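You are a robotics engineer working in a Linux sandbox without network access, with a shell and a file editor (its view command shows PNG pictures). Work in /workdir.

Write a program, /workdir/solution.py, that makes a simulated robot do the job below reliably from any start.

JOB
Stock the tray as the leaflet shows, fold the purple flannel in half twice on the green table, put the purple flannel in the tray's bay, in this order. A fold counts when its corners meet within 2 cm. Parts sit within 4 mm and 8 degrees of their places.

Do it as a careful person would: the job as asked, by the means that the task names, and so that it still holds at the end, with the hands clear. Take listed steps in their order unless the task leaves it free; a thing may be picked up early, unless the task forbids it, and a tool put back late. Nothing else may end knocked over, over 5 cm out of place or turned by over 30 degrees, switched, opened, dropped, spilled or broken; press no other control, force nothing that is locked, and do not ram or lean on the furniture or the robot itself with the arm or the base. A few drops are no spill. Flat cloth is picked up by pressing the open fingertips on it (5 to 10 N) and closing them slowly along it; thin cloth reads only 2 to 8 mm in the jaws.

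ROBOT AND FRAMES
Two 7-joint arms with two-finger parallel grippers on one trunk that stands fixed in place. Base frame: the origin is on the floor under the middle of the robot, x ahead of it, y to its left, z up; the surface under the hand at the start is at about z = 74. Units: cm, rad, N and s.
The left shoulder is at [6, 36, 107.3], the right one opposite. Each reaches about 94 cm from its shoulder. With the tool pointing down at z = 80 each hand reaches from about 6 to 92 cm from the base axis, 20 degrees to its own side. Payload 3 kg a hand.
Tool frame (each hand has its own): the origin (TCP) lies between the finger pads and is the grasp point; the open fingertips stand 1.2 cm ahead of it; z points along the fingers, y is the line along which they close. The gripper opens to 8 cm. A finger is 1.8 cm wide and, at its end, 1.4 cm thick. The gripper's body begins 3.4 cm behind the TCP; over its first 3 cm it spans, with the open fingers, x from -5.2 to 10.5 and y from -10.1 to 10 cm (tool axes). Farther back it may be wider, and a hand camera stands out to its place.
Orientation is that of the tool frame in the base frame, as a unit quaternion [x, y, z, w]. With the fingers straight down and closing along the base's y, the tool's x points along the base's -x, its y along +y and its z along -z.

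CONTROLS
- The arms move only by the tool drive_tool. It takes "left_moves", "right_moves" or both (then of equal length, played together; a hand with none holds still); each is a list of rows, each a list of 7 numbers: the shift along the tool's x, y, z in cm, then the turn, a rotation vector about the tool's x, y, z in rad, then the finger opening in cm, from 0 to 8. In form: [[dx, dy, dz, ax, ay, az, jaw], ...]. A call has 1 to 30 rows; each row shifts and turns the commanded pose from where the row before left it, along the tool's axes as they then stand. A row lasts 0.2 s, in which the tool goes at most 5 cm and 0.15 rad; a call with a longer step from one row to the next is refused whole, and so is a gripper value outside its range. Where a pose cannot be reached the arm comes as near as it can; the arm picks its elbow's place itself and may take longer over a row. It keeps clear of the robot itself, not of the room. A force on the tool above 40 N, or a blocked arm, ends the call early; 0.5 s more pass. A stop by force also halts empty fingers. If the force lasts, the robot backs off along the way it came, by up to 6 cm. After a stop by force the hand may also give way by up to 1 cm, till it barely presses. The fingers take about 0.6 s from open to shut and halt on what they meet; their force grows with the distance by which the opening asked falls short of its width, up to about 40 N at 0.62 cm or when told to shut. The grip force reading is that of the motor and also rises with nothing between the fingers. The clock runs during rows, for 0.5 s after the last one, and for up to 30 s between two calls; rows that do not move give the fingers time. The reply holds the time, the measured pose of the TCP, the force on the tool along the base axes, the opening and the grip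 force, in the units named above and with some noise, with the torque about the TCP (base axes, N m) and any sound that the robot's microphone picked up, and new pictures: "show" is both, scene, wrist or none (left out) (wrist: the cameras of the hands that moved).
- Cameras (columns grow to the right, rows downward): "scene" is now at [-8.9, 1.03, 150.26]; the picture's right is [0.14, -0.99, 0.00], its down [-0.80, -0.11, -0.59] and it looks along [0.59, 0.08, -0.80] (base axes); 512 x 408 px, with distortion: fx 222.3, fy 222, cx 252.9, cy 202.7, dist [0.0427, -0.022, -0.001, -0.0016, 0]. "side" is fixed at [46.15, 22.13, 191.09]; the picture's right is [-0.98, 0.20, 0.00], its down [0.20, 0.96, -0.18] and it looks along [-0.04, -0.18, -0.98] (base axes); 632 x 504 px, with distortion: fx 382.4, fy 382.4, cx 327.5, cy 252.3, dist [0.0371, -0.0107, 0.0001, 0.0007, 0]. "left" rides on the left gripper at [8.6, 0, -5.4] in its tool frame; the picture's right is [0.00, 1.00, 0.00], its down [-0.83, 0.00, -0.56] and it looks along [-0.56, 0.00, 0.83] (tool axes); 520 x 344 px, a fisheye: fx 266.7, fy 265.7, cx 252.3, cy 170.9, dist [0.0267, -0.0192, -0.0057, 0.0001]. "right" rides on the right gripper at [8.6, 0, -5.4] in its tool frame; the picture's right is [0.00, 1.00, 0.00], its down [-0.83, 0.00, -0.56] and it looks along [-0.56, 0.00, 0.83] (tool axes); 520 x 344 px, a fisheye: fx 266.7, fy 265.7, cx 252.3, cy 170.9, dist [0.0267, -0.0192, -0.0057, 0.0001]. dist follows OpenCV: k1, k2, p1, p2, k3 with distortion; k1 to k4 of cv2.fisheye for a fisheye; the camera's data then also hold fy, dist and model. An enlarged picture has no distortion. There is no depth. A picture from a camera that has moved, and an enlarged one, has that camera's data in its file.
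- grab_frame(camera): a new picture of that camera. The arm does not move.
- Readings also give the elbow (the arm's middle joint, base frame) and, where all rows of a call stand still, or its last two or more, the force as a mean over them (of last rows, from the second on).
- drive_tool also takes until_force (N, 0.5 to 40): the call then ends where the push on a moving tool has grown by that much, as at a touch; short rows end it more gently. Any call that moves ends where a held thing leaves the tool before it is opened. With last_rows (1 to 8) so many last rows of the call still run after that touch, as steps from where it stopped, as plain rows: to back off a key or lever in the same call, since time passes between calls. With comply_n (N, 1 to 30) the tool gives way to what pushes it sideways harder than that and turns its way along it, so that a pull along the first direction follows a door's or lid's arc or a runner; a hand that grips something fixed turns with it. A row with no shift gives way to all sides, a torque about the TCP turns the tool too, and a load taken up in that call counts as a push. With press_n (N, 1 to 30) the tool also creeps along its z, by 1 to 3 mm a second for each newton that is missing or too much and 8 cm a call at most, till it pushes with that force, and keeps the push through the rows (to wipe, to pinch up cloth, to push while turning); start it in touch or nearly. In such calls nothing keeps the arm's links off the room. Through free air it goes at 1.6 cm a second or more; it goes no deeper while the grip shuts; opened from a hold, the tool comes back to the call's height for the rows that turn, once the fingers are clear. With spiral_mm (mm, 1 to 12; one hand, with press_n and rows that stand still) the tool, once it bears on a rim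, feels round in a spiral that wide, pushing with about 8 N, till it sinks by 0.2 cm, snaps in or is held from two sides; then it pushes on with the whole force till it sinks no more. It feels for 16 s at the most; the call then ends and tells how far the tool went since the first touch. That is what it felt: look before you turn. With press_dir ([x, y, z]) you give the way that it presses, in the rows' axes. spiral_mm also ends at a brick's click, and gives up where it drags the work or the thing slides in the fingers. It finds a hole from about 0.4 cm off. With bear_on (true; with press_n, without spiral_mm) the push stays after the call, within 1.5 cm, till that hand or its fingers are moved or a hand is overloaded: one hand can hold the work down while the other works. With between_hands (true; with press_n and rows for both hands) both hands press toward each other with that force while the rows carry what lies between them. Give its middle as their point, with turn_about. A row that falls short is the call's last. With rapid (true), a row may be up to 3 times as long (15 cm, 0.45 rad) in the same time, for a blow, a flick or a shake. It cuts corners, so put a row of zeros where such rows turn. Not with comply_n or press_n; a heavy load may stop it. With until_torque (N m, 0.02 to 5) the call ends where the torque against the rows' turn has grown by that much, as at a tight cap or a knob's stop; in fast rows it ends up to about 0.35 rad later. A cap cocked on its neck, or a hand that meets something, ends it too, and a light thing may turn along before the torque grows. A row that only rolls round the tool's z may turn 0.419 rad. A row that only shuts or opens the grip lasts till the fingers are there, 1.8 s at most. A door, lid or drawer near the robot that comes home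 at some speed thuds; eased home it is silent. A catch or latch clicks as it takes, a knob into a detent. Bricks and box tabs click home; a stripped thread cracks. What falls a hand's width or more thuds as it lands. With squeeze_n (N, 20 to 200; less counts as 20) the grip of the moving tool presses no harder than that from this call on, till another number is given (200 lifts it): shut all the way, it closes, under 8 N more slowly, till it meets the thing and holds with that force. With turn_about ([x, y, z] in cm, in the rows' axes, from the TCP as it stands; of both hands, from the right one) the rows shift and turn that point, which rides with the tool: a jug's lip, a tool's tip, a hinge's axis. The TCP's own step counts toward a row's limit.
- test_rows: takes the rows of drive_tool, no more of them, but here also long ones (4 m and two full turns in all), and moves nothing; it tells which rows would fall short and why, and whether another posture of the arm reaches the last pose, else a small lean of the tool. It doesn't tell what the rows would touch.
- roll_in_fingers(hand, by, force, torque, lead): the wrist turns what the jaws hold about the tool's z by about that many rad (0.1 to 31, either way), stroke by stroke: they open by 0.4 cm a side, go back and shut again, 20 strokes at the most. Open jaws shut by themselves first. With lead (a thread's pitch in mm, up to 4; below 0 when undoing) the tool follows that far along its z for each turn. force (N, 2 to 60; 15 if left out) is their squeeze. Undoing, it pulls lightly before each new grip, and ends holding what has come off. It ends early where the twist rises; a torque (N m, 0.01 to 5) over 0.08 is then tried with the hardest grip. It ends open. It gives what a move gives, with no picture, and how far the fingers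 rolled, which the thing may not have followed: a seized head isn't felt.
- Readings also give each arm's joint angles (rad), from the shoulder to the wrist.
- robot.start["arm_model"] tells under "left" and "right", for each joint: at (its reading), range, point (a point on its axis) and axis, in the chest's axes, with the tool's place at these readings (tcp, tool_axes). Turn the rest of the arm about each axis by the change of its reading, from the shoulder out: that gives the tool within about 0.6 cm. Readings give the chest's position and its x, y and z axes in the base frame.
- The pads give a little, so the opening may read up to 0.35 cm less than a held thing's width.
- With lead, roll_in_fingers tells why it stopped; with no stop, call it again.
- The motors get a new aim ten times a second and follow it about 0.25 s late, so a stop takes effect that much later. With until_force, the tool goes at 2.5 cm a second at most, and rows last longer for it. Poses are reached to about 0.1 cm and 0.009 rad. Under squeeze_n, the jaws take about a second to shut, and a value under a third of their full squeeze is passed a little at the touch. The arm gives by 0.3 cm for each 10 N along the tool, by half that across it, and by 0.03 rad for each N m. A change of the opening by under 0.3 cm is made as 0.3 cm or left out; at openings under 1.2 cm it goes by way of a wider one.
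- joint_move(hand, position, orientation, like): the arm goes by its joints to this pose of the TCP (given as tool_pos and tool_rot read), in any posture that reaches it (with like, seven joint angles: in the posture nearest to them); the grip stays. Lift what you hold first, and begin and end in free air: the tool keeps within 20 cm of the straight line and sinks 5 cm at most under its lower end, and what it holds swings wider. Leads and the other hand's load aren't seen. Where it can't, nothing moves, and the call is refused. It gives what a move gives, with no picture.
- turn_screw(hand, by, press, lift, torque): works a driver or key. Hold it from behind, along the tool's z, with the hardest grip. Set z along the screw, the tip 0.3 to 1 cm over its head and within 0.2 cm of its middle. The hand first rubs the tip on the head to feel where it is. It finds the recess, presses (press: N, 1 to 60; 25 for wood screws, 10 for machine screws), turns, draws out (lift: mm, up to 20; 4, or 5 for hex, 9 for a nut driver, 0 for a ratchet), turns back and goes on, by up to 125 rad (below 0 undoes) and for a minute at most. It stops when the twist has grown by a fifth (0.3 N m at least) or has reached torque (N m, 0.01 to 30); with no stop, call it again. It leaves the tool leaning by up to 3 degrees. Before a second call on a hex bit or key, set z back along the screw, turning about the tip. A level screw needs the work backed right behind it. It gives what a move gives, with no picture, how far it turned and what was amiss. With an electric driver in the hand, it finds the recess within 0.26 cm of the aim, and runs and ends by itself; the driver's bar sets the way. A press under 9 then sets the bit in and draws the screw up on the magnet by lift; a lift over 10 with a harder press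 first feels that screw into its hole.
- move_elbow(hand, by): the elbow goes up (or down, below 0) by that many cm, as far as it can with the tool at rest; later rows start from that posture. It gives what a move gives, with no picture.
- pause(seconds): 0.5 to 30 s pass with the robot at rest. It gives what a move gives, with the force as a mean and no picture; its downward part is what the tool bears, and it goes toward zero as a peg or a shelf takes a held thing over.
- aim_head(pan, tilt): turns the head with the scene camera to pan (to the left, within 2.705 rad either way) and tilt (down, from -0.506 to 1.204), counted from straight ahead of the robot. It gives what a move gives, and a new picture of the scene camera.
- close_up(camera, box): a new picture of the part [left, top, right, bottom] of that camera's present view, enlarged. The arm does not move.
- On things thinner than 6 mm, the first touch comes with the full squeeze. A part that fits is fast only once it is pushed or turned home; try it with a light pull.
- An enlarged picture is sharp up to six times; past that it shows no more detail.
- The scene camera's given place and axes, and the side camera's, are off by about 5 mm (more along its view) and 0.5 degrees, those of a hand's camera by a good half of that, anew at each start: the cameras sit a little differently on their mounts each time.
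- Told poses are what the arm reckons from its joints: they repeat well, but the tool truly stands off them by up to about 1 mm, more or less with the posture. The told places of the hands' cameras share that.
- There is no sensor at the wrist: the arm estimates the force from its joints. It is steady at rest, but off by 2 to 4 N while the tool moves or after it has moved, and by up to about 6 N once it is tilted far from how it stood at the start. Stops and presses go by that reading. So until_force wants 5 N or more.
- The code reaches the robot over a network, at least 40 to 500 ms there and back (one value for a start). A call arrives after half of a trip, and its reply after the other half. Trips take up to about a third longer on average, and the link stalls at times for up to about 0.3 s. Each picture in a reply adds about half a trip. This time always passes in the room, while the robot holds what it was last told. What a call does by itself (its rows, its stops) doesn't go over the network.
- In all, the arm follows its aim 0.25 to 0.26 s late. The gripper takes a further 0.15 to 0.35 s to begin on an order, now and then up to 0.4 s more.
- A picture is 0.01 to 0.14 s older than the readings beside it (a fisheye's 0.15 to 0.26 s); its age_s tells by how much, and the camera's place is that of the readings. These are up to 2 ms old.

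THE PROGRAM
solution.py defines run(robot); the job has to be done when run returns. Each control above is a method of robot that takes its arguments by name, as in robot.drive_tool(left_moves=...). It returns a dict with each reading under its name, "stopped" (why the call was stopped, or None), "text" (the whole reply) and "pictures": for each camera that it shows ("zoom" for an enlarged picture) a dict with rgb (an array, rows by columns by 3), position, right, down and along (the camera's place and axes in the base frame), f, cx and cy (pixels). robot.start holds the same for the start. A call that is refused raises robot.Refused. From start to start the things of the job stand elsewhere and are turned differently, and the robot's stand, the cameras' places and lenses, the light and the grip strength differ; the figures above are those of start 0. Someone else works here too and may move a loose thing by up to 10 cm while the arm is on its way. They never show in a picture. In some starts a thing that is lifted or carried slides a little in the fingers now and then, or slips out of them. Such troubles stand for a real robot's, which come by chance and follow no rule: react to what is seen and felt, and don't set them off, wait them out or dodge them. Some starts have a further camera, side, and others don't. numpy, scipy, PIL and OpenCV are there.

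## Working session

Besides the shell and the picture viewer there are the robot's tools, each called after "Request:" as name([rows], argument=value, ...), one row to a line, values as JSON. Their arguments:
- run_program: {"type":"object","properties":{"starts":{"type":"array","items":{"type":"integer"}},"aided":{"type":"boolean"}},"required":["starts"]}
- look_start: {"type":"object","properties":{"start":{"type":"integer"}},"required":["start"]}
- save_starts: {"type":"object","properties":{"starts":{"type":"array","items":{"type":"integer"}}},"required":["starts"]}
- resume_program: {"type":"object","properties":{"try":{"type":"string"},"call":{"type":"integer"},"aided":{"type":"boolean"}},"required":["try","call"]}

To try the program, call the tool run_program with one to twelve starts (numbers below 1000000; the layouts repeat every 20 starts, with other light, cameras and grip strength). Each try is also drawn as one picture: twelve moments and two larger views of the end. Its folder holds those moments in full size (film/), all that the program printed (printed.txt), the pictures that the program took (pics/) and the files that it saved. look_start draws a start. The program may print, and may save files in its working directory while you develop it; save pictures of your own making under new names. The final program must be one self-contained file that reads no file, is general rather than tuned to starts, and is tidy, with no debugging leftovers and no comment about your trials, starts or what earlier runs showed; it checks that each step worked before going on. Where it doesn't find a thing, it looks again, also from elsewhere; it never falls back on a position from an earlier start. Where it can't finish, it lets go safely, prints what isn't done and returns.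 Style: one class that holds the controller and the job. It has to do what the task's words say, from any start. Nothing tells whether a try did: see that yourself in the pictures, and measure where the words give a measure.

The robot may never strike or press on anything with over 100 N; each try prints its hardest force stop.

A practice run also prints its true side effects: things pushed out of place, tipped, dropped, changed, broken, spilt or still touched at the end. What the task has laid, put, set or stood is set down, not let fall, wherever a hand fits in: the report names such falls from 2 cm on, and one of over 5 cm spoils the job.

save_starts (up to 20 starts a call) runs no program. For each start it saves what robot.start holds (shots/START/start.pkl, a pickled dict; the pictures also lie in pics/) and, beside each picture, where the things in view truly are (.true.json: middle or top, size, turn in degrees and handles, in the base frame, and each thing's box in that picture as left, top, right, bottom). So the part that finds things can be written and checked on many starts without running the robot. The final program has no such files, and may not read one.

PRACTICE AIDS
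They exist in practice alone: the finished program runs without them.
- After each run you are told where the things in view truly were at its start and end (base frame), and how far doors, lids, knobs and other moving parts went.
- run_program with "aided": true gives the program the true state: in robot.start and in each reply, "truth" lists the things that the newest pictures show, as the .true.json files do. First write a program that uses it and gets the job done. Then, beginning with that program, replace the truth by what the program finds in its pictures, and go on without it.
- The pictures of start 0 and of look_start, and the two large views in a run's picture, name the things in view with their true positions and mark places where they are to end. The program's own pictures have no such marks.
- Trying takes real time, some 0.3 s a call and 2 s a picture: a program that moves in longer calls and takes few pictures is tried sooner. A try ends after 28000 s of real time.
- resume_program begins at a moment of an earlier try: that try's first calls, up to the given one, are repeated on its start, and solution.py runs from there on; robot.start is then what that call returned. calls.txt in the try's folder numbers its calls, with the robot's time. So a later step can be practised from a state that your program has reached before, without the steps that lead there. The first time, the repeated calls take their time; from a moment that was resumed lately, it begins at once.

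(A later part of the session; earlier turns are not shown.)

```bash
cd /workdir; cat src/b_plan.py; cat src/e_main.py; cat src/z_debug.py; cat build.py; cat ed.py
```

```text
# ---------------------------------------------------------------- the robot's reach and grasps

SHOULDERS = {'left': np.array([6, 36, 107.3]), 'right': np.array([6, -36, 107.3])}
MID_ROLL = {'left': -45, 'right': 45}
PARKED = {'left': hand_pose((35, 65, 112), 0), 'right': hand_pose((35, -65, 112), 0)}
OVER_PARTS = TABLE + 10
HOVER = pose((0, 0, -7.5))


def wrist_roll(hand, X):
    """The hand's yaw, counted from the direction of the arm, within the last joint's range."""
    return wrap(yaw_and_lean(X)[0] - heading(X[:3, 3] - SHOULDERS[hand]), MID_ROLL[hand])


def reach_margin(hand, X):
    """How far the pose, and the way up from it, lie within the arm's reach; below zero if they don't."""
    arm = X[:3, 3] - 20.7 * X[:3, 2] - SHOULDERS[hand]
    wrist = arm - 8.8 * unit(np.cross(X[:3, 2], np.cross(UP, arm)))
    return min(norm((*wrist[:2], max(wrist[2], 0))) - 22, 70.3 - norm(wrist),
               (150 - abs(wrist_roll(hand, X) - MID_ROLL[hand])) / 5)


def corners_of(boxes):
    return np.vstack([apply(X, list(itertools.product(*zip(low, high)))) for X, low, high in boxes])


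def route(hand, start, end, height):
    """Poses from start to end: up to the height, round the shoulder with the wrist in its range, and down."""
    shoulder = SHOULDERS[hand][:2]
    ends = [np.array([norm(X[:2, 3] - shoulder), heading(X[:2, 3] - shoulder), max(X[2, 3], height),
                      wrist_roll(hand, X), *yaw_and_lean(X)[1]]) for X in (start, end)]
    count = int(max(apart(start, end)[0] / 4.2, abs(ends[1][1] + ends[1][3] - ends[0][1] - ends[0][3]) / 8)) + 2
    return [hand_pose(at(shoulder + radius * bearing(azimuth), z), azimuth + roll, lean)
            for radius, azimuth, z, roll, *lean in np.linspace(*ends, count)] + [end]


def grasp_family(point, yaws, width, opening, pitches, final=False):
    """Grasps as poses of the tool in the part's frame. Only final ones may take the part to its place."""
    return [SimpleNamespace(width=width, opening=opening, pitch=pitch, final=final and pitch == 0,
                            pose=hand_pose(point, yaw, pitch * bearing(yaw)) @ pose((0, 0, -0.4 * (pitch > 60))))
            for yaw in yaws for pitch in pitches]


PITCHES = (0, -22, 22, 35, 75)
GRASPS = {
    **dict.fromkeys(BOTTLES, grasp_family((0, 0, 5.3), range(0, 360, 10), 2.62, 4.2, PITCHES, True)),
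    'tumbler': grasp_family((0, 0, 6.5), range(0, 360, 15), 5.2, 7.0, PITCHES, True),
    'dish': (grasp_family((-3.57, 0, 2.15), (90, -90), 0.25, 2.2, (0,), True)
             + grasp_family((3.57, 0, 2.15), (90, -90), 0.25, 2.2, (0,), True)
             + grasp_family((-3.57, 0, 2.3), (90, -90), 0.25, 2.2, (-22, 22))
             + grasp_family((3.57, 0, 2.3), (90, -90), 0.25, 2.2, (-22, 22))
             + grasp_family((0, 0, 1.8), (0, 180), 4.95, 6.6, PITCHES[:4])),
    'soap': (grasp_family((0, 0, 2.5), (0, 180), 3.52, 5.2, (0,), True)
             + grasp_family((0, 0, 1.8), (0, 180), 3.52, 5.2, PITCHES[:4])
             + grasp_family((0, 0, 1.8), (90, -90), 5.52, 7.2, PITCHES)),
}

    def do(self):
        self.stock_tray()
        self.park()
        self.look('scene'); final(self)  #DBG


def run(robot):
    WelcomeTrayJob(robot).do()


import pickle, os
np.set_printoptions(precision=2, suppress=True, linewidth=200)
LOG = open('log.txt', 'w'); TRUTH = {}; COUNT = [0]
NM = {'yellow': 'little yellow bottle', 'black': 'little black bottle', 'pink': 'little pink bottle', 'green': 'little green bottle', 'tumbler': 'blue tumbler', 'dish': 'soap dish', 'soap': 'guest soap', 'tray': 'welcome tray', 'cloth': 'purple flannel'}
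def log(*a): print(*a, file=LOG, flush=True)
def note(job, reply):
    for t in reply.get('truth', []): TRUTH[t['name']] = t
def err(name, X):
    t = TRUTH.get(NM[name])
    if t is None or X is None: return '' if X is None else 'at %s' % X[:3, 3]
    m = apply(X, (0, 0, 1.4) if name == 'tray' else SHAPES[name].middle)
    a = heading(X[:, 0]) - t['yaw'] + (90 if name in BOTTLES else -90)
    return 'E%s y%.0f t%.0f/%d' % (m - t['centre'], 0 if name == 'tumbler' else wrap(a, 0, 360 if name in BOTTLES else 180), tilt_of(X), t['tilt'])
def dev(A, B):
    D = A @ inv(B); return '%s%s' % (D[:3, 3], np.degrees(Rotation.from_matrix(D[:3, :3]).as_rotvec()).round(0))
def dump(job, view, name, X, **more):
    COUNT[0] += 1; pic = dict(view.picture); pic['rgb'] = cv2.imencode('.png', view.rgb)[1]
    log('      #%d' % COUNT[0]) if False else None
    pickle.dump(dict(picture=pic, mount=view.mount.copy(), boxes=view.boxes, name=name, X=X, parts=dict(job.parts), tray=job.tray, tool={h: job.tool(h) for h in SHOULDERS}, truth=dict(TRUTH), line=LOG.tell(), **more), open('d%03d.pkl' % COUNT[0], 'wb'))
def final(job):
    tr = TRUTH.get('welcome tray')
    if tr is None: return
    X = standing(tr['centre'], tr['yaw'] + 90)
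    for n in SHAPES:
        t = TRUTH[NM[n]]; g = X @ inv(job.tray) @ job.goal(n)
        log('FINAL', n, apply(inv(g), t['centre']) - SHAPES[n].middle, 'yaw', t['yaw'] - tr['yaw'], 'tilt', t['tilt'])
_run = run
def run(robot):
    import traceback
    try: _run(robot)
    except Exception:
        log(traceback.format_exc()[-900:]); print('EXC')
import sys,re,glob
final='final' in sys.argv; main=[a for a in sys.argv[1:] if a.endswith('.py')]
F=['src/a_vision.py','src/a2_cloth.py','src/b_plan.py','src/c_job.py','src/d_cloth.py',main[0] if main else 'src/e_main.py']+([] if final else ['src/z_debug.py'])
import os
s=''.join(open(f).read() for f in F if os.path.exists(f))
if final: s=''.join(l for l in s.splitlines(True) if '#DBG' not in l)
open('solution.py','w').write(s);compile(s,'solution.py','exec');print(len(s.splitlines()),'lines')
def sub(f,a,b):
    f='/workdir/src/'+f;s=open(f).read();assert s.count(a)==1,(f,a[:60],s.count(a));open(f,'w').write(s.replace(a,b))
```

```bash
cd /workdir; cat src/c_job.py
```

```text
# ---------------------------------------------------------------- the controller and the job

class WelcomeTrayJob:
    """Moves both arms, keeps track of what the cameras have shown, and does the job step by step."""

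    def __init__(self, robot):
        self.robot = robot
        self.reading = robot.start
        self.jaw = {hand: self.gap(hand) for hand in SHOULDERS}
        self.mounts = {camera: np.zeros(6) for camera in ('scene', 'left', 'right')}
        self.scene = self.tray = self.leaflet = self.order = None
        self.parts = {}
        self.votes = {}
        self.stocked = set()
        self.spare_spots = []

    # ------------------------------------------------------------ moving

    def tool(self, hand):
        X = pose(self.reading[hand + '_tool_pos'])
        X[:3, :3] = Rotation.from_quat(self.reading[hand + '_tool_rot']).as_matrix()
        return X

    def gap(self, hand):
        return self.reading[hand + '_finger_gap']

    def rows(self, paths, step, turn=8.2):
        """Rows for paths given as {hand: [(pose, opening), ...]}, all of one length and played together."""
        now = {hand: self.tool(hand) for hand in paths}
        rows = {hand: [] for hand in paths}
        for stage in zip(*paths.values()):
            ways = [apart(now[hand], X) for hand, (X, _) in zip(paths, stage)]
            count = int(max(max(far / step, angle / turn) for far, angle in ways)) + 1
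            for hand, (X, opening) in zip(paths, stage):
                shift = now[hand][:3, :3].T @ (X[:3, 3] - now[hand][:3, 3]) / count
                spin = Rotation.from_matrix(now[hand][:3, :3].T @ X[:3, :3]).as_rotvec() / count
                rows[hand] += [[*Rotation.from_rotvec(-i * spin).apply(shift), *spin, opening] for i in range(count)]
                now[hand] = X
        return {hand: np.array(rows[hand]).tolist() for hand in rows}

    def drive(self, paths, step=4.5, rest=1, **options):
        """Plays the paths; tells whether all hands got to their ends without a stop."""
        rows = self.rows(paths, step)
        for hand, path in paths.items():
            self.jaw[hand] = float(path[-1][1])
            rows[hand] += [[0.0] * 6 + [self.jaw[hand]]] * rest
        for first in range(0, len(rows[hand]), 30):
            self.reading = self.robot.drive_tool(
                **{hand + '_moves': rows[hand][first:first + 30] for hand in rows}, **options)
            if self.reading['stopped']:
                if 'as was asked' not in self.reading['stopped']: log('  STOP', self.reading['stopped'][:110])  #DBG
                return False
        misses = [apart(self.tool(hand), path[-1][0]) for hand, path in paths.items()]
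        if not all(far < 0.7 and angle < 4 for far, angle in misses): log('  SHORT', np.array(misses), [p[-1][0][:3, 3] for p in paths.values()])  #DBG
        return all(far < 0.7 and angle < 4 for far, angle in misses)

    def move(self, hand, poses, opening=None, **options):
        opening = self.jaw[hand] if opening is None else opening
        return self.drive({hand: [(X, opening) for X in poses]}, **options)

    def grip(self, hand, opening):
        self.jaw[hand] = opening
        self.reading = self.robot.drive_tool(**{hand + '_moves': [[0.0] * 6 + [opening]] * 2})

    def reaches(self, hand, poses):
        rows = self.rows({hand: [(X, self.jaw[hand]) for X in poses]}, 100, 60)[hand]
        try:
            return 'short' not in self.robot.test_rows(**{hand + '_moves': rows[:30]})['text']
        except self.robot.Refused:
            return True

    def way_to(self, hand, end, load=None):
        """A route on which the hand, with its load (points in the tool's frame), passes over all the things."""
        start = self.tool(hand)
        body = corners_of(hand_boxes(np.eye(4), 8))
        body = body if load is None else np.vstack([body, load])
        height = OVER_PARTS - min((body @ X[2, :3]).min() for X in route(hand, start, end, 0))
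        for extra in (0, 5, 10, 15, 20):
            poses = route(hand, start, end, height + extra)
            if self.leaflet is None or min(box_distance(box, apply(self.leaflet, LEAFLET_SKIN)).min()
                                           for X in poses[:-1] for box in hand_boxes(X, 8)[-3:]) > 1:
                break
        return poses

    def travel(self, hand, end, opening=None, load=None):
        poses = self.way_to(hand, end, load)
        opening = self.jaw[hand] if opening is None else opening
        if self.drive({hand: [(poses[0], self.jaw[hand])] + [(X, opening) for X in poses[1:]]}, rest=2):
            return True
        if self.reading['stopped']:
            return False
        self.untangle(hand, poses[-2])
        return self.move(hand, [end], opening, rest=2)

    def untangle(self, hand, X):
        """Goes by the joints to a pose in free air that the rows didn't reach, with the elbow up."""
        side = np.sign(SHOULDERS[hand][1])
        azimuth, roll = np.radians([heading(X[:3, 3] - SHOULDERS[hand]), wrist_roll(hand, X)])
        like = [-side * azimuth, 0.3, 0, 2, 0, 1.2, side * roll]
        log('  untangle', hand, self.reading[hand + '_joint angles'], np.round(like, 2))  #DBG
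        try:
            self.reading = self.robot.joint_move(hand=hand, position=X[:3, 3].tolist(), like=list(map(float, like)),
                                                 orientation=Rotation.from_matrix(X[:3, :3]).as_quat().tolist())
        except self.robot.Refused:
            pass

    def park(self, *hands):
        for hand in hands or SHOULDERS:
            if apart(self.tool(hand), PARKED[hand])[0] > 2:
                self.travel(hand, PARKED[hand], 8)

    # ------------------------------------------------------------ looking

    def view_of(self, camera, picture):
        boxes = [box for hand in SHOULDERS
                 for box in hand_boxes(self.tool(hand), self.gap(hand))[:7 if hand == camera else None]]
        if self.leaflet is not None:
            boxes.append((self.leaflet @ FACE, (-1.5, -FACE_HALF - 2, -2), (6, FACE_HALF + 2, FACE_HEIGHT + 1.5)))
        return make_view(picture, self.mounts[camera], boxes)

    def look(self, camera):
        reply = self.robot.grab_frame(camera=camera)
        note(self, reply)  #DBG
        return self.view_of(camera, reply['pictures'][camera])

    def look_closer(self, camera, view, points):
        """An enlarged picture of the part of the camera's present view that holds the points."""
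        pixels = project(view, points)
        size = np.array(view.rgb.shape[1::-1])
        half = np.clip((np.ptp(pixels, axis=0) / size).max() / 2, 0.09, 0.5) * size
        centre = np.clip((pixels.min(0) + pixels.max(0)) / 2, half, size - half)
        reply = self.robot.close_up(camera=camera, box=[int(edge) for edge in (*(centre - half), *(centre + half))])
        return self.view_of(camera, reply['pictures']['zoom'])

    def viewpoint(self, target, yaw, distance, pitch=0):
        """The pose from which a hand's camera looks at the target from that distance."""
        X = hand_pose((0, 0, 0), yaw, pitch * bearing(yaw))
        return pose(target - apply(X, np.array([8.6, 0, -5.4]) + distance * np.array([-0.56, 0, 0.83]))) @ X

    def obstacles(self, but=None):
        points = [apply(self.tray, TRAY_SKIN), apply(self.leaflet, LEAFLET_SKIN)]
        return np.vstack(points + [apply(X, SHAPES[name].skin) for name, X in self.parts.items() if name != but])

    def part_boxes(self, but=None):
        return [(X, SHAPES[name].low, SHAPES[name].high) for name, X in self.parts.items()
                if name != but and (name, but) != ('dish', 'soap')]

    def ground(self, name, xy):
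        """The height of what a part with its middle over xy rests on."""
        x, y, _ = apply(inv(self.tray), at(xy, 0))
        if abs(x) > 11 or abs(y) > 18:
            return TABLE
        if name == 'soap' and 'dish' in self.parts and norm(xy[:2] - self.parts['dish'][:2, 3]) < 1.5:
            return self.parts['dish'][2, 3] + 0.5
        sockets = HOLES if name in BOTTLES else [TUMBLER_HOLE] if name == 'tumbler' else [RECESS]
        if y < 3 or norm(np.array(sockets) - (x, y), axis=1).min() < 0.6:
            return TABLE + FLOOR
        return TABLE + (1.4 if x < 0 and y < 12.4 else DECK)

    def survey(self):
        """Finds the tray, the leaflet and the parts with the head's camera, turning it until they show."""
        self.park()
        for pan, tilt in ((0.1, 0.88), (0.35, 0.8), (-0.2, 0.8), (0.1, 0.65)):
            self.reading = self.robot.aim_head(pan=pan, tilt=tilt)
            self.scene = self.look('scene')
            tray = find_tray(self.scene)
            if self.order is None:
                self.leaflet = None
                self.scene = self.view_of('scene', self.scene.picture)
                leaflet = find_leaflet(self.scene)
                if leaflet is not None:
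                    rim = apply(leaflet, FACE_CORNERS * (1, 1.1, 1.05))
                    self.order = read_leaflet(self.look_closer('scene', self.scene, rim), leaflet)
                    self.leaflet = leaflet
                    self.scene = self.view_of('scene', self.scene.picture)
            if tray is not None and self.order is not None:
                if self.tray is None or apart(tray, self.tray)[0] > 1:
                    self.tray = tray
                return
        raise LookupError('the tray or the leaflet was not found')

    def survey_parts(self):
        """Looks over the whole table in enlarged pictures for the parts that aren't in their places yet."""
        self.survey()
        centres = [self.tray[:3, 3] + (-8, y, 0) for y in (27, -5, -37)]
        views = [self.look_closer('scene', self.scene, centre + grid((-19, 16), (-19, 19), [0]).reshape(-1, 3))
                 for centre in centres]
        for name in set(SHAPES) - self.stocked:
            found = [self.match(view, name, xy) for view, centre in zip(views, centres)
                     for xy in colour_spots(view, name, centre, (34, 28)) if self.on_table(xy)]
            merit, X = max(found, key=lambda match: match[0], default=(0, None))
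            self.parts.pop(name, None)
            self.votes.pop(name, None)
            if merit > 0.5:
                self.parts[name] = X
                log('survey', name, '%.2f' % merit, err(name, X))  #DBG
        around = np.vstack([disc(radius, TABLE) for radius in (1.5, 4)])
        spots = apply(self.tray, at(grid((-19, -10, 0), np.arange(-37, 38, 9.0)).reshape(-1, 2), 0))
        self.spare_spots = [spot for spot in spots if share(self.scene, 'table', around + at(spot, 0)).mean() > 0.8]

    def on_table(self, xy):
        """Whether the table or the tray shows on nearly all sides of the place."""
        around = at(xy, 0) + np.stack([disc(radius, TABLE) for radius in (2.5, 4, 5.5, 7)])
        ground = sum(share(self.scene, colour, around) for colour in ('table', 'wood', 'flannel'))
        return (ground.max(0) > 0.5).mean() > 0.55

    def match(self, view, name, xy):
        """The merit and the pose of the part if it stands or lies near xy."""
        boxes = self.part_boxes(name) if view.picture.get('model') == 'fisheye' else ()
        z = self.ground(name, xy)
        best = match_part(view, name, xy, z, False, boxes)
        if best[0] < 0.78 and name != 'dish':
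            merit, X = match_part(view, name, xy, z, True, boxes)
            if merit > best[0] + (0.15 if name == 'soap' else 0.05):
                return merit, X
        return best

    def sight(self, name, view):
        """Finds the part in a hand's view, where it was or else nearby, and notes its pose."""
        shape, before = SHAPES[name], self.parts.get(name)
        near = view.eye if before is None else apply(before, shape.middle)
        merit, X = (0, None) if before is None else self.match(view, name, near[:2])
        if merit < 0.72:
            for xy in colour_spots(view, name, near, (24, 24)):
                merit, X = max((merit, X), self.match(view, name, xy), key=lambda match: match[0])
        if merit < 0.55:
            log('  not seen', name, '%.2f' % merit); dump(self, view, name, X)  #DBG
            return False
        if before is None or norm(apply(X, shape.middle) - near) > 1:
            self.votes.pop(name, None)
        if tilt_of(X) < 20 and name in BOTTLES:
            X = self.turn_by_label(name, view, standing(X[:2, 3], 0, X[2, 3]))
        elif tilt_of(X) < 20 and before is not None:
            turn = heading(before[:, 0]) - heading(X[:, 0])
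            X = X @ pose(turn=(0, 0, turn if shape.round else 180 * round(turn / 180)))
        self.parts[name] = X
        log('  sight', name, '%.2f' % merit, err(name, X)); dump(self, view, name, X)  #DBG
        return True

    def turn_by_label(self, name, view, X):
        boxes = self.part_boxes(name)
        self.votes[name] = self.votes.get(name, 0) + label_votes(view, X, boxes)
        turn, doubt = label_turn(self.votes[name])
        X = X @ pose(turn=(0, 0, turn))
        if doubt < 12:
            X = fit_flat([view], part_lines(BOTTLE, True), X, (4, 3, 2), (0.2, 0.2, 5), boxes)[0]
        return X

    def sight_neighbours(self, name, view):
        """Sharpens the places of the parts that stand close to the given one."""
        for other, X in list(self.parts.items()):
            if (other != name and other not in self.stocked and tilt_of(X) < 20
                    and apart(X, self.parts[name])[0] < 12
                    and in_sight(view, apply(X, SHAPES[other].skin), self.part_boxes(other)).mean() > 0.6):
                merit, found = self.match(view, other, X[:2, 3])
                if merit > 0.72 and tilt_of(found) < 20:
                    self.parts[other] = found

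    def sight_tray(self, view, boxes=()):
        """Fits the tray anew in a hand's view; the parts in it go along."""
        boxes = self.part_boxes() + list(boxes)
        X, support = fit_flat([view], tray_lines, self.tray, (7, 4, 3, 2), (0.3, 0.3, 1), boxes)
        if support < 0.55:
            poses = [self.tray @ pose(turn=(0, 0, turn)) for turn in span(20, 2)]
            X = search(view, tray_lines, poses, level_shifts(11, 0.4), boxes=boxes)[1]
            X, support = fit_flat([view], tray_lines, X, (7, 4, 3, 2), boxes=boxes)
        log('  tray %.2f' % support, err('tray', X)); dump(self, view, 'tray', X)  #DBG
        if support < 0.55:
            return False
        for name in self.stocked:
            self.parts[name] = X @ inv(self.tray) @ self.parts[name]
        self.tray = X
        return True

    def calibrate(self, camera, views, free_tray):
        """Fits how the camera truly sits on its mount, from views of the tray."""
        mount, tray = self.mounts[camera], self.tray
        before = mount.copy()

        def place(x):
            mount[:] = before + x[:6]
            return tray @ pose(at(x[6:], 0), (0, 0, x[8])) if free_tray else tray

        spread = ([0.5] * 6 if camera == 'scene' else [0.3] * 6) + [1, 1, 2] * free_tray
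        x, support = fit_edges(views, tray_lines, place, spread, (9, 6, 4, 3, 2, 2), self.part_boxes())
        self.tray = place(x if support > 0.55 else 0 * x)
        for view in views:
            view.eye = camera_frame(view)[0]
        log('calibrate', camera, mount, '%.2f' % support, err('tray', self.tray))  #DBG
        return support > 0.55

    def calibrate_hand(self, hand, target, stations):
        """Views the tray from the stations (yaw, distance, pitch) that the hand can get to."""
        views = []
        for station in stations:
            X = self.viewpoint(apply(self.tray, target), *station)
            if self.strain(hand, X, 8, self.obstacles(), 2) < np.inf and self.travel(hand, X, 8):
                views.append(self.look(hand))
                if hand == 'left' and len(views) == 1:
                    self.tray = search(views[0], tray_lines, [self.tray @ pose(turn=(0, 0, turn))
                                                              for turn in span(3, 1)], level_shifts(3, 0.2))[1]
        return len(views) > 1 and self.calibrate(hand, views, hand == 'left')

    # ------------------------------------------------------------ stocking the tray

    def strain(self, hand, X, opening, obstacles, least=0.2):
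        """A cost for bringing the hand to X along its fingers: infinite if it doesn't fit or can't reach."""
        reach = min(reach_margin(hand, X), reach_margin(hand, X @ HOVER))
        boxes = hand_boxes(X, opening)
        if reach < 0 or corners_of(boxes)[:, 2].min() < TABLE + 0.1:
            return np.inf
        near = obstacles[norm(obstacles - X[:3, 3], axis=1) < 28]
        near = np.vstack([near + back * X[:3, 2] for back in (0, 2.5, 5, 7.5)] + [[(0, 0, 0)]])
        room = np.array([box_distance(box, near).min() for box in boxes])
        if room.min() < least:
            return np.inf
        return 1 / room[:6].min() + 0.3 / room[6:].min() + 1 / (reach + 1)

    def goal(self, name):
        """Where the leaflet wants the part; the bottles' labels face the tray's front."""
        if name in BOTTLES:
            return self.tray @ standing(HOLES[self.order.index(name)], 180, FLOOR)
        if name == 'tumbler':
            return self.tray @ standing(TUMBLER_HOLE, 0, FLOOR)
        return self.tray @ standing(RECESS, 0, FLOOR + 0.5 * (name == 'soap'))

    def release_pose(self, name, turn):
        """The part's pose when the jaws open. The hand leans away from the bottles to get the soap low enough."""
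        if name == 'soap':
            return self.goal(name) @ pose((0, -0.1, 0.85), (10, 0, 0)) @ pose(turn=(0, 0, turn))
        return self.goal(name) @ pose(turn=(0, 0, turn))

    def plan(self, name):
        """A grasp that takes the part to its place or, failing that, to a spot where it can be gripped anew."""
        X, obstacles = self.parts[name], self.obstacles(name)
        picks = []
        for grasp in GRASPS[name]:
            if tilt_of(X @ grasp.pose) > 140 and (name != 'soap' or abs((X @ grasp.pose)[2, 1]) < 0.2):
                cost = self.strain('left', X @ grasp.pose, grasp.opening, obstacles) + abs(grasp.pitch) / 60
                cost += 20 * abs((X @ grasp.pose)[2, 1]) + abs(wrist_roll('left', X @ grasp.pose) + 20) / 400
                if cost < np.inf:
                    picks.append((cost, grasp))
        picks.sort(key=lambda pick: pick[0])
        options = []
        turns = range(0, 360, 30) if name == 'tumbler' else (0,) if name in BOTTLES else (0, 180)
        for cost, grasp in [pick for pick in picks if pick[1].final][:4 if name == 'tumbler' else None]:
            for turn in turns:
                end = self.release_pose(name, turn) @ grasp.pose
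                yaw = yaw_and_lean(inv(self.tray) @ end)[0]
                off = abs(abs(yaw) - 35) if name in BOTTLES else abs(yaw) if name == 'tumbler' else 0
                if off < 70:
                    cost_there = self.strain('left', end, grasp.width + 1, obstacles) + off / 50
                    options.append(SimpleNamespace(cost=cost + cost_there, grasp=grasp, turn=turn, spot=None))
        best = min(options, key=lambda option: option.cost, default=None)
        if best is not None and best.cost < np.inf:
            return best
        for cost, grasp in picks[:8]:
            spot = self.spare_pose(name, grasp.pose, grasp.width)
            if spot is not None:
                return SimpleNamespace(cost=cost, grasp=grasp, turn=None, spot=spot)
        return None

    def spare_pose(self, name, grasp, width):
        """A free spot, the bay first, where the part can be stood up from that grasp."""
        obstacles, options = self.obstacles(name), []
        for i, spot in enumerate([apply(self.tray, at(BAY, FLOOR))] + self.spare_spots):
            if norm(obstacles[:, :2] - spot[:2], axis=1).min() > 7:
                for yaw in range(0, 360, 30):
                    X = standing(spot, yaw, spot[2])
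                    way = heading(spot - SHOULDERS['left'])
                    cost = self.strain('left', X @ grasp, width + 1.5, obstacles, 0.5) + (i > 0)
                    options.append((cost + abs(wrap(yaw_and_lean(X @ grasp)[0] - way)) / 90, X))
        cost, X = min(options, key=lambda option: option[0], default=(np.inf, None))
        return X if cost < np.inf else None

    def search_for(self, name):
        """Looks for a missing part with the head, then with the left hand from above the table."""
        self.survey_parts()
        for x, y in itertools.product((-16, 4), (28, 6, -16, -38)):
            if name in self.parts:
                return True
            target = self.tray[:3, 3] + (x, y, 0)
            X = self.viewpoint(target, heading(target - SHOULDERS['left']), 32, -15)
            if self.strain('left', X, 8, self.obstacles(), 2) < np.inf and self.travel('left', X, 8):
                self.sight(name, self.look('left'))
        return name in self.parts

    def approach(self, name):
        """Hovers over the part and looks until its pose holds still; returns the plan for it."""
        for _ in range(8):
            if name not in self.parts and not self.search_for(name):
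                return None
            if name in BOTTLES and name not in self.votes and tilt_of(self.parts[name]) < 20:
                place = self.parts[name][:3, 3]
                self.parts[name] = standing(place, heading(SHOULDERS['left'] - place), place[2])
            before, plan = self.parts[name], self.plan(name)
            if plan is None:
                log('  no plan')  #DBG
                target = apply(before, SHAPES[name].middle)
                self.travel('left', self.viewpoint(target, heading(target - SHOULDERS['left']), 26, -22), 8)
            else:
                log('  plan', 'cost %.1f pitch %d' % (plan.cost, plan.grasp.pitch), 'yaw %.0f' % yaw_and_lean(before @ plan.grasp.pose)[0], 'spot' if plan.spot is not None else 'place yaw %.0f' % yaw_and_lean(self.release_pose(name, plan.turn) @ plan.grasp.pose)[0])  #DBG
                self.travel('left', before @ plan.grasp.pose @ HOVER, plan.grasp.opening)
            view = self.look('left')
            if not self.sight(name, view):
                del self.parts[name]
                continue
            self.sight_neighbours(name, view)
            if plan is not None:
                X = self.parts[name] @ plan.grasp.pose
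                far, angle = apart(self.tool('left'), X @ HOVER)
                sure = name not in self.votes or plan.spot is not None or label_turn(self.votes[name])[1] < 12
                if (far < 1.5 and angle < 15 and sure
                        and self.strain('left', X, plan.grasp.opening, self.obstacles(name)) < np.inf):
                    return plan
        return None

    def holds(self, grasp):
        return abs(self.gap('left') - grasp.width) < min(0.4, 0.65 * grasp.width)

    def pick(self, name, grasp):
        """Lowers the open hand round the part, sees that it is still there, and shuts the jaws."""
        X = self.parts[name] @ grasp.pose
        self.move('left', [X @ pose((0, 0, -5.5))], rest=0)
        if self.move('left', [X], step=1, until_force=9):
            merit = self.in_hand(name, self.look('left'), inv(grasp.pose))[0]
            if merit > 0.45:
                self.grip('left', 0)
                log('  grip', self.gap('left'), self.reading['left_grip_force'])  #DBG
                if self.holds(grasp):
                    return True
                self.grip('left', grasp.opening)
        self.move('left', [X @ HOVER])
        return False

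    def in_hand(self, name, view, held):
        """How the part sits between the fingers, as a pose in the tool's frame, and the merit of that find."""
        shape, tool = SHAPES[name], self.tool('left')
        lines = part_lines(shape, name in self.votes)
        poses = [tool @ pose(turn=(0, pitch, 0)) @ held for pitch in span(20, 4)]
        shifts = grid(span(0.75, 0.15), [0], np.arange(-0.6, 2, 0.15)).reshape(-1, 3) @ tool[:3, :3].T
        merit, X = search(view, lines, poses, shifts, name, shape.middle)
        fits = []
        for start in (held, inv(tool) @ X):
            def place(x):
                return tool @ pose(x[:3], x[3:]) @ start

            x, support = fit_edges([view], lines, place, (0.2, 0.1, 0.3, 0.3, 2, 4 if shape.round else 0.5), (6, 4, 3, 2))
            fits.append((support, inv(tool) @ place(x)))
        support, found = fits[1] if fits[1][0] > fits[0][0] + 0.08 else fits[0]
        log('  held %.2f %.2f %.2f' % (merit, fits[0][0], fits[1][0]), 'dev', dev(found, held), err(name, tool @ found)); dump(self, view, name, tool @ found)  #DBG
        return (merit + support) / 2, found

    def set_down(self, name, plan):
        """Carries the part over and lowers it until it bears; tells whether it got down to its seat."""
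        shape, grasp = SHAPES[name], plan.grasp
        held = inv(grasp.pose)
        del self.parts[name]

        def seat():
            return self.release_pose(name, plan.turn) if plan.spot is None else plan.spot

        depth = 0 if plan.spot is not None or name == 'soap' else 0.8 if name == 'dish' else DECK - FLOOR
        self.travel('left', raised(seat(), depth + 3) @ inv(held), load=apply(held, shape.skin))
        for nudge in ((0, 0), (0, 0), (0.13, 0), (-0.13, 0), (0, 0.13), (0, -0.13), (0.26, 0), (-0.26, 0), (0, 0)):
            if not self.holds(grasp):
                log('  LOST', self.gap('left'))  #DBG
                return False
            if nudge == (0, 0):
                view = self.look('left')
                merit, found = self.in_hand(name, view, held)
                held = found if merit > 0.5 else held
                if plan.spot is None:
                    self.sight_tray(view, [(self.tool('left') @ held, shape.low, shape.high)])
            X = seat() @ inv(held)
            X = pose(X[:3, :3] @ at(nudge, 0) * (1, 1, 0)) @ X
            self.move('left', [raised(X, depth + 0.7)], step=2)
            self.move('left', [raised(X, 0 if name == 'soap' and plan.spot is None else -0.35)], step=0.25, until_force=6)
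            above = self.tool('left')[2, 3] - X[2, 3]
            log('  down', nudge, 'above %.2f' % above, self.reading['left_ft_force'])  #DBG
            if above < 0.4 or depth == 0:
                self.parts[name] = seat()
                return self.holds(grasp)
            self.move('left', [raised(self.tool('left'), 0.8)], step=1, rest=2)
        return False

    def let_go(self, width):
        self.grip('left', min(width + 1.1, 8))
        self.move('left', [self.tool('left') @ HOVER], step=2.5, rest=2)

    def in_place(self, name):
        """Whether the part, as last seen, sits where the leaflet wants it."""
        offset = inv(self.goal(name)) @ self.parts[name]
        turn = 0 if name == 'tumbler' else wrap(heading(offset[:, 0]), 0, 360 if name in BOTTLES else 180)
        log('  check', offset[:3, 3], 'turn %.1f' % turn)  #DBG
        return norm(offset[:3, 3]) < 0.35 and abs(turn) < 6 and tilt_of(offset) < 6

    def stock_part(self, name):
        """One try at bringing the part to its place, or at least nearer to it."""
        plan = self.approach(name)
        if plan is None or not self.pick(name, plan.grasp):
            return False
        if not self.set_down(name, plan) and self.holds(plan.grasp):
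            plan.spot = self.spare_pose(name, plan.grasp.pose, plan.grasp.width)
            if plan.spot is not None:
                self.parts[name] = self.tool('left') @ inv(plan.grasp.pose)
                self.set_down(name, plan)
        self.let_go(plan.grasp.width)
        self.votes.pop(name, None)
        view = self.look('left')
        if name in self.parts and plan.spot is None:
            self.sight_tray(view)
        if not self.sight(name, view):
            self.parts.pop(name, None)
            return False
        return self.in_place(name)

    def stock_tray(self):
        self.survey()
        stations = ((-55, 22, 0), (0, 30, -15), (0, 18, 0), (55, 22, 0))
        if not self.calibrate_hand('left', (0, 11, DECK), stations):
            self.survey()
            self.calibrate_hand('left', (-3, 6, DECK), stations)
        self.park()
        self.scene = self.look('scene')
        self.calibrate('scene', [self.look_closer('scene', self.scene, apply(self.tray, TRAY_SKIN * 1.3))], False)
        self.survey_parts()
        for step in (self.order, ['tumbler'], ['dish'], ['soap']):
            for name in list(step) * 6:
                if name not in self.stocked:
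                    log(name, 't', self.reading['t'])  #DBG
                    if self.stock_part(name):
                        self.stocked.add(name)
            if not self.stocked.issuperset(step):
                print('Not in its place in the tray:', ', '.join(sorted(set(step) - self.stocked)))
```

```bash
cd /workdir; ls runs | tail; sed -n '/^tumbler/,$p' runs/020_start25/log.txt | cut -c1-150 | head -120
```

```text
017_start21
017_start22
017_start23
017_start24
017_start25
018_start23
019_start20
019_start25
020_start20
020_start25
tumbler t 260.4
  plan cost 2.3 pitch 0 yaw -59 place yaw -60
  sight tumbler 0.80 E[ 0.07 -0.14  0.  ] y0 t0/0
  held 0.88 0.81 0.81 dev [-0.04 -0.04  0.01][-0. -1.  1.] E[ 0.11 -0.16  0.02] y0 t0/0
  grip 5.18 23.5
  held 0.85 0.72 0.73 dev [-0.02 -0.03  0.01][ 0. -0. -1.] E[ 0.06 -0.12 -0.01] y0 t0/0
  tray 0.85 E[ 0.17 -0.05  0.  ] y0 t0/0
  down (0, 0) above 0.02 [-0.3, -0.8, 0.0]
  tray 0.89 E[ 0.18 -0.05  0.  ] y0 t0/0
  sight tumbler 0.87 E[ 0.11 -0.11  0.  ] y0 t0/0
  check [-0.02  0.01  0.  ] turn 0.0
dish t 282.7
  plan cost 0.7 pitch 0 yaw 13 spot
  sight dish 0.82 E[ 0.05 -0.08  0.  ] y1 t0/0
  held 0.66 0.69 0.61 dev [ 0.02 -0.01  0.  ][0. 0. 0.] E[ 0.1  -0.08 -0.03] y1 t0/0
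  grip 0.25 23.8
  STOP stopped in row 4 (left hand): the held thing left the tool; the commanded pose is now the measured one
  LOST 0.0
  sight dish 0.88 E[ 0.13 -0.03  0.  ] y0 t0/0
  check [-10.62  -3.8   -0.6 ] turn -78.2
dish t 298.3
  plan cost 0.7 pitch 0 yaw 12 spot
  sight dish 0.82 E[0.17 0.01 0.  ] y0 t0/0
  held 0.70 0.82 0.69 dev [-0.01  0.02  0.04][ 0. -0.  0.] E[ 0.17  0.   -0.03] y0 t0/0
  grip 0.25 24.1
  held 0.74 0.39 0.73 dev [-0.1  -0.03  0.69][-0. -1.  0.] E[ 0.19 -0.01 -0.03] y-0 t1/1
  down (0, 0) above -0.10 [1.4, 2.2, 0.5]
  sight dish 0.84 E[ 0.16 -0.06  0.  ] y0 t0/0
  check [  5.04 -15.33   0.  ] turn -60.1
dish t 318.1
  plan cost 0.4 pitch 0 yaw -60 spot
  sight dish 0.89 E[ 0.07 -0.09  0.  ] y0 t0/0
  held 0.68 0.77 0.49 dev [-0.07 -0.09  0.05][-0.  0.  0.] E[ 0.1  -0.21 -0.04] y0 t0/0
  grip 4.97 23.9
  held 0.69 0.80 0.80 dev [-0.05 -0.03 -0.01][ 0.  0. -0.] E[ 0.14 -0.15  0.04] y0 t1/1
  down (0, 0) above 0.04 [1.8, 1.1, 0.1]
  sight dish 0.89 E[ 0.14 -0.08  0.  ] y1 t0/0
  check [  5.02 -15.25   0.  ] turn -30.8
dish t 339.8
  plan cost 0.4 pitch 0 yaw -30 spot
  sight dish 0.90 E[ 0.14 -0.07  0.  ] y1 t0/0
  held 0.63 0.68 0.71 dev [-0.13 -0.11 -0.06][-0. -0.  0.] E[ 0.23 -0.13 -0.02] y1 t0/0
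  grip 4.97 23.5
  held 0.67 0.74 0.73 dev [-0.09 -0.   -0.06][ 0. -0. -0.] E[ 0.12 -0.1  -0.05] y0 t0/0
  down (0, 0) above -0.01 [2.2, 0.2, 2.1]
  sight dish 0.90 E[ 0.08 -0.04  0.  ] y0 t0/0
  check [  4.96 -15.21   0.  ] turn -30.2
dish t 358.8
  plan cost 0.4 pitch 0 yaw -30 spot
  sight dish 0.88 E[ 0.08 -0.04  0.  ] y0 t0/0
  held 0.66 0.78 0.78 dev [-0.01  0.03  0.03][-0. -0.  0.] E[ 0.17 -0.08 -0.04] y0 t0/0
  grip 4.97 23.9
  held 0.67 0.73 0.73 dev [-0.02  0.   -0.03][ 0.  0. -0.] E[ 0.2  -0.12 -0.01] y0 t0/0
  down (0, 0) above -0.00 [2.3, -0.3, 0.8]
  sight dish 0.86 E[ 0.06 -0.07  0.  ] y0 t0/0
  check [  4.93 -15.24   0.  ] turn -30.2
dish t 377.3
  plan cost 0.4 pitch 0 yaw -30 spot
  sight dish 0.90 E[ 0.09 -0.1   0.  ] y0 t0/0
  held 0.62 0.80 0.80 dev [-0.07 -0.03  0.  ][-0. -0. -0.] E[ 0.14 -0.13 -0.04] y0 t0/0
  grip 4.97 23.7
  held 0.67 0.81 0.54 dev [-0.07 -0.02 -0.  ][0. 0. 0.] E[ 0.21 -0.11 -0.03] y1 t0/0
  down (0, 0) above -0.03 [2.0, -1.2, 0.2]
  sight dish 0.91 E[ 0.13 -0.07  0.  ] y1 t0/0
  check [  5.01 -15.24   0.  ] turn -30.7
soap t 396.0
  plan cost 3.1 pitch 0 yaw -106 place yaw 0
  sight soap 0.61 E[-0.21 -0.83  0.  ] y-0 t0/0
  held 0.67 0.56 0.53 dev [ 0.16 -0.05  0.17][ 0.  0. -1.] E[-0.22 -0.63 -0.18] y0 t0/0
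  grip 3.53 23.9
  STOP stopped in row 4 (left hand): the held thing left the tool; the commanded pose is now the measured one
  LOST 2.56
  sight soap 0.56 E[-0.63 -0.27 -0.6 ] y-90 t0/90
  check [-17.94 -28.6   -1.1 ] turn 40.9
soap t 412.2
  plan cost 3.0 pitch 0 yaw -139 place yaw 0
  sight soap 0.72 E[-0.11 -0.17  0.  ] y-90 t90/90
  no plan
  sight soap 0.68 E[ -5.46 -10.28   0.  ] y-39 t90/90
  no plan
  sight soap 0.89 E[ 0.01 -0.06  0.  ] y-90 t90/90
  no plan
  not seen soap 0.54
survey soap 0.66 E[20.49 36.05  2.2 ] y76 t90/90
survey dish 0.83 E[0.32 0.02 0.  ] y1 t0/0
  no plan
  not seen soap 0.28
survey soap 0.68 E[ 0.42 -0.09  0.  ] y88 t90/90
survey dish 0.84 E[0.32 0.02 0.  ] y1 t0/0
  no plan
  sight soap 0.69 E[ 0.03 -0.14  0.  ] y-90 t90/90
  no plan
  sight soap 0.73 E[ 0.12 -0.1   0.  ] y-89 t90/90
  no plan
  sight soap 0.70 E[ 0.09 -0.13  0.  ] y-89 t90/90
soap t 465.8
  no plan
  sight soap 0.59 E[-0.1   0.15 -0.6 ] y-90 t0/90
  plan cost 3.0 pitch 0 yaw -139 place yaw 0
  sight soap 0.72 E[ 0.01 -0.06  0.  ] y-90 t90/90
  no plan
  sight soap 0.57 E[-0.11  0.16 -0.6 ] y-90 t0/90
  plan cost 3.0 pitch 0 yaw -139 place yaw 0
  sight soap 0.72 E[-0.14 -0.21  0.  ] y-90 t90/90
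  no plan
  sight soap 0.73 E[ 0.09 -0.12  0.  ] y-89 t90/90
  no plan
  sight soap 0.69 E[ 0.07 -0.15  0.  ] y90 t90/90
  no plan
  sight soap 0.70 E[ 0.15 -0.07  0.  ] y-90 t90/90
  no plan
  sight soap 0.59 E[-0.13  0.14 -0.6 ] y90 t0/90
soap t 494.1
  plan cost 3.0 pitch 0 yaw -139 place yaw 0
  sight soap 0.68 E[-0.33 -0.39  0.  ] y-89 t90/90
  no plan
  sight soap 0.71 E[ 0.1  -0.12  0.  ] y-90 t90/90
  no plan
  sight soap 0.70 E[ 0.12 -0.11  0.  ] y-90 t90/90
  no plan
```

```bash
cd /workdir; cat base.py; cat e12.py
```

```text
import numpy as np, cv2, pickle, math, time
from scipy.spatial.transform import Rotation as Rot
DOWN=Rot.from_quat([0,1,0,0])
def ori(yaw=0,tilt=0,roll=0):
    """yaw about base z; tilt>0: fingers lean toward the camera-far side (tool -x); degrees"""
    return Rot.from_euler('z',yaw,degrees=True)*DOWN*Rot.from_euler('y',-tilt,degrees=True)*Rot.from_euler('x',roll,degrees=True)
LOG=open('log.txt','w')
def log(*a): print(*a,file=LOG,flush=True)
np.set_printoptions(precision=2,suppress=True,linewidth=200)
class Dev:
    def __init__(s,robot):
        s.robot=robot;s.r=robot.start;s.jaw={h:s.r[h+'_finger_gap'] for h in('left','right')}
        for h in s.jaw:
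            if s.r[h+'_grip_force']>5: s.jaw[h]=0
        s.T={};s.take(s.r);s.cam=s.r['pictures'].get('scene')
    def take(s,r):
        if 'left_tool_pos' in r: s.r=r
        for t in r.get('truth',[]): s.T[t['name']]=t
        if 'scene' in r['pictures']: s.cam=r['pictures']['scene']
        return r
    def pos(s,h): return np.array(s.r[h+'_tool_pos'],float)
    def rot(s,h): return Rot.from_quat(s.r[h+'_tool_rot'])
    def st(s,tag=''):
        r=s.r
        log(tag,'t',r['t'],r['stopped'],*[f"| {h[0]} {s.pos(h)} F{np.array(r[h+'_ft_force'])} gap {r[h+'_finger_gap']} g {r[h+'_grip_force']}" for h in('left','right')])
    def go(s,step=4.,astep=.14,hold=0,**kw):
        """left/right = list of (pos,rot,jaw) waypoints"""
        W={h:kw.pop(h) for h in('left','right') if h in kw}
        for h in W:
            if isinstance(W[h],tuple): W[h]=[W[h]]
        cur={h:(s.pos(h),s.rot(h),s.jaw[h]) for h in W};rows={h:[] for h in W}
        for k in range(len(next(iter(W.values())))):
            n=1;tg={}
            for h in W:
                w=tuple(W[h][k])+(None,None);p,R,j=cur[h]
                tg[h]=(p if w[0] is None else np.array(w[0],float),R if w[1] is None else w[1],j if w[2] is None else w[2])
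                n=max(n,math.ceil(np.linalg.norm(tg[h][0]-p)/step),math.ceil((R.inv()*tg[h][1]).magnitude()/astep))
            for h in W:
                p,R,j=cur[h];rv=(R.inv()*tg[h][1]).as_rotvec()/n
                for i in range(n):
                    rows[h].append([*R.inv().apply((tg[h][0]-p)/n),*rv,tg[h][2]]);R=R*Rot.from_rotvec(rv)
                cur[h]=tg[h]
        for h in W:
            s.jaw[h]=cur[h][2];rows[h]+=[[0]*6+[s.jaw[h]]]*hold
        N=len(next(iter(rows.values())))
        for i in range(0,N,30):
            s.take(s.robot.drive_tool(**{h+'_moves':rows[h][i:i+30] for h in W},**kw))
            if s.r['stopped']: break
        return s.r
    def pinch(s,hs,n=8,force=7,to=0):
        if isinstance(hs,str): hs=[hs]
        a={h+'_moves':[[0]*6+[s.jaw[h]]]*3+[[0]*6+[j] for j in np.linspace(s.jaw[h],to,n+1)[1:]]+[[0]*6+[to]]*2 for h in hs}
        for h in hs:s.jaw[h]=to
        s.take(s.robot.drive_tool(**a,press_n=force))
    def zoom(s,P,w=100,cam='scene'):
        c=s.cam if cam=='scene' else s.take(s.robot.grab_frame(camera=cam))['pictures'][cam]
        d=np.array(P,float)-c['position'];z=d@c['along']
        u=c['cx']+c['f']*(d@c['right'])/z;v=c['cy']+c['f']*(d@c['down'])/z
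        h=w*.8
        r=s.take(s.robot.close_up(camera=cam,box=[int(u-w/2),int(v-h/2),int(u+w/2),int(v+h/2)]))
        return r['pictures']['zoom']
    def fl(s,tag=''):
        t=s.T['purple flannel'];log(tag,'own',t['own_corners'],'open',t.get('lies_open'),'top',t['top_z'],{k:v for k,v in t.items() if k not in('name','own_corners','corners','lies_open','top_z','box')})
        return np.array(t['own_corners'])
def unit(v): v=np.array(v,float);return v/np.linalg.norm(v)
def P(xy,z): return np.array([xy[0],xy[1],z],float)
def ang(v): return np.degrees(np.arctan2(v[1],v[0]))
def wrap(a,c=0,p=360): return (a-c+p/2)%p-p/2+c
def grab(s,G,op=3.5,z=75.35):
    """G: hand -> (xy,yaw)"""
    s.go(**{h:[(P(g,88),ori(y),op),(P(g,77.5),)] for h,(g,y) in G.items()})
    s.go(step=.7,hold=1,**{h:(P(g,z),ori(y)) for h,(g,y) in G.items()});s.st('press')
    s.go(**{h:[(P(g,z+.001*(k%2)),ori(y),j) for k,j in enumerate(np.r_[np.linspace(op,0,6)[1:],0,0])] for h,(g,y) in G.items()});s.st('shut')
def lean(R,d,deg):
    """tilt so that the fingers point toward horizontal direction d"""
    return Rot.from_rotvec(np.radians(deg)*np.array([d[1],-d[0],0.]))*R
def nip(s,G,bite=4,out=.5,z=75.35,still=1.,n=8,roll=0,show=None):
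    """G: hand -> (tip,d,yaw)"""
    op=bite+out
    g={h:t+d*(bite-op/2) for h,(t,d,y) in G.items()};R={h:lean(ori(y),d,roll) for h,(t,d,y) in G.items()}
    s.go(**{h:[(P(g[h],86),R[h],op),(P(g[h],z+2),)] for h in G})
    s.go(step=.7,hold=1,**{h:(P(g[h],z),R[h]) for h in G});s.st('press')
    s.go(**{h:[(P(g[h]+G[h][1]*still*(op/2-.2)*min(1,(k+1)/n),z+.001*(k%2)),R[h],op*max(0,1-(k+1)/n)) for k in range(n+3)] for h in G},**({'show':show} if show else {}));s.st('shut')
    return {h:g[h]+G[h][1]*still*(op/2-.2) for h in G}
def letgo(s,D,op=4.5,shift=0,n=5,up=85,**kw):
    """D: hand -> inward dir; shift: +1 inner finger still, -1 outer finger still"""
    p={h:s.pos(h) for h in D}
    s.go(**{h:[(p[h]-P(D[h],0)*shift*op/2*min(1,(k+1)/n)+[0,0,.001*(k%2)],None,op*min(1,(k+1)/n)) for k in range(n+2)]+[(P(p[h][:2]-D[h]*shift*op/2,up),)] for h in D},**kw)
def spread(C):
    D=C[:,None]-C[None];return 'SPREAD xy %.2f 3d %.2f'%(np.linalg.norm(D[...,:2],axis=-1).max(),np.linalg.norm(D,axis=-1).max())
def run(robot):
    s=Dev(robot)
    s.go(left=([45,36,95],DOWN,8),right=([35,-65,112],DOWN,8))
    def test(W):
        p,R=s.pos('left'),s.rot('left');rows=[]
        for q,Q in W:
            rows.append([*R.inv().apply(np.array(q)-p),*(R.inv()*Q).as_rotvec(),8]);p,R=np.array(q),Q
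        return robot.test_rows(left_moves=rows)
    r=test([([32,36,92],ori(0)),([32,36,79.3],ori(0))]);log({k:v for k,v in r.items() if k!='pictures'})
    r=test([([42,36,92],ori(0)),([42,36,79.3],ori(0))]);log(r['text']);ok=r['text']
    r=test([([92,36,92],ori(0)),([92,36,79.3],ori(0))]);log(r['text'])
    for z in(79.3,76):
      for ln in(0,10,20,30):
        for yaw in(-180,-135,-90,-45,0,45,90):
            o=''
            for rr in(20,22,24,26,28,30):
                R=lean(ori(yaw),(-1,0),ln)
                t=test([([45,36,95],ori(yaw/2)),([45,36,95],R),([6+rr,36,z+11],R),([6+rr,36,z],R)])['text']
                o+='X' if 'short' in t and 'none' not in t.lower() and t[:25]!=ok[:25] else '.'
                if ln==0 and yaw in(0,-90) and rr in(22,26) and z>79: log(yaw,rr,t)
            log(z,ln,yaw,o)
```

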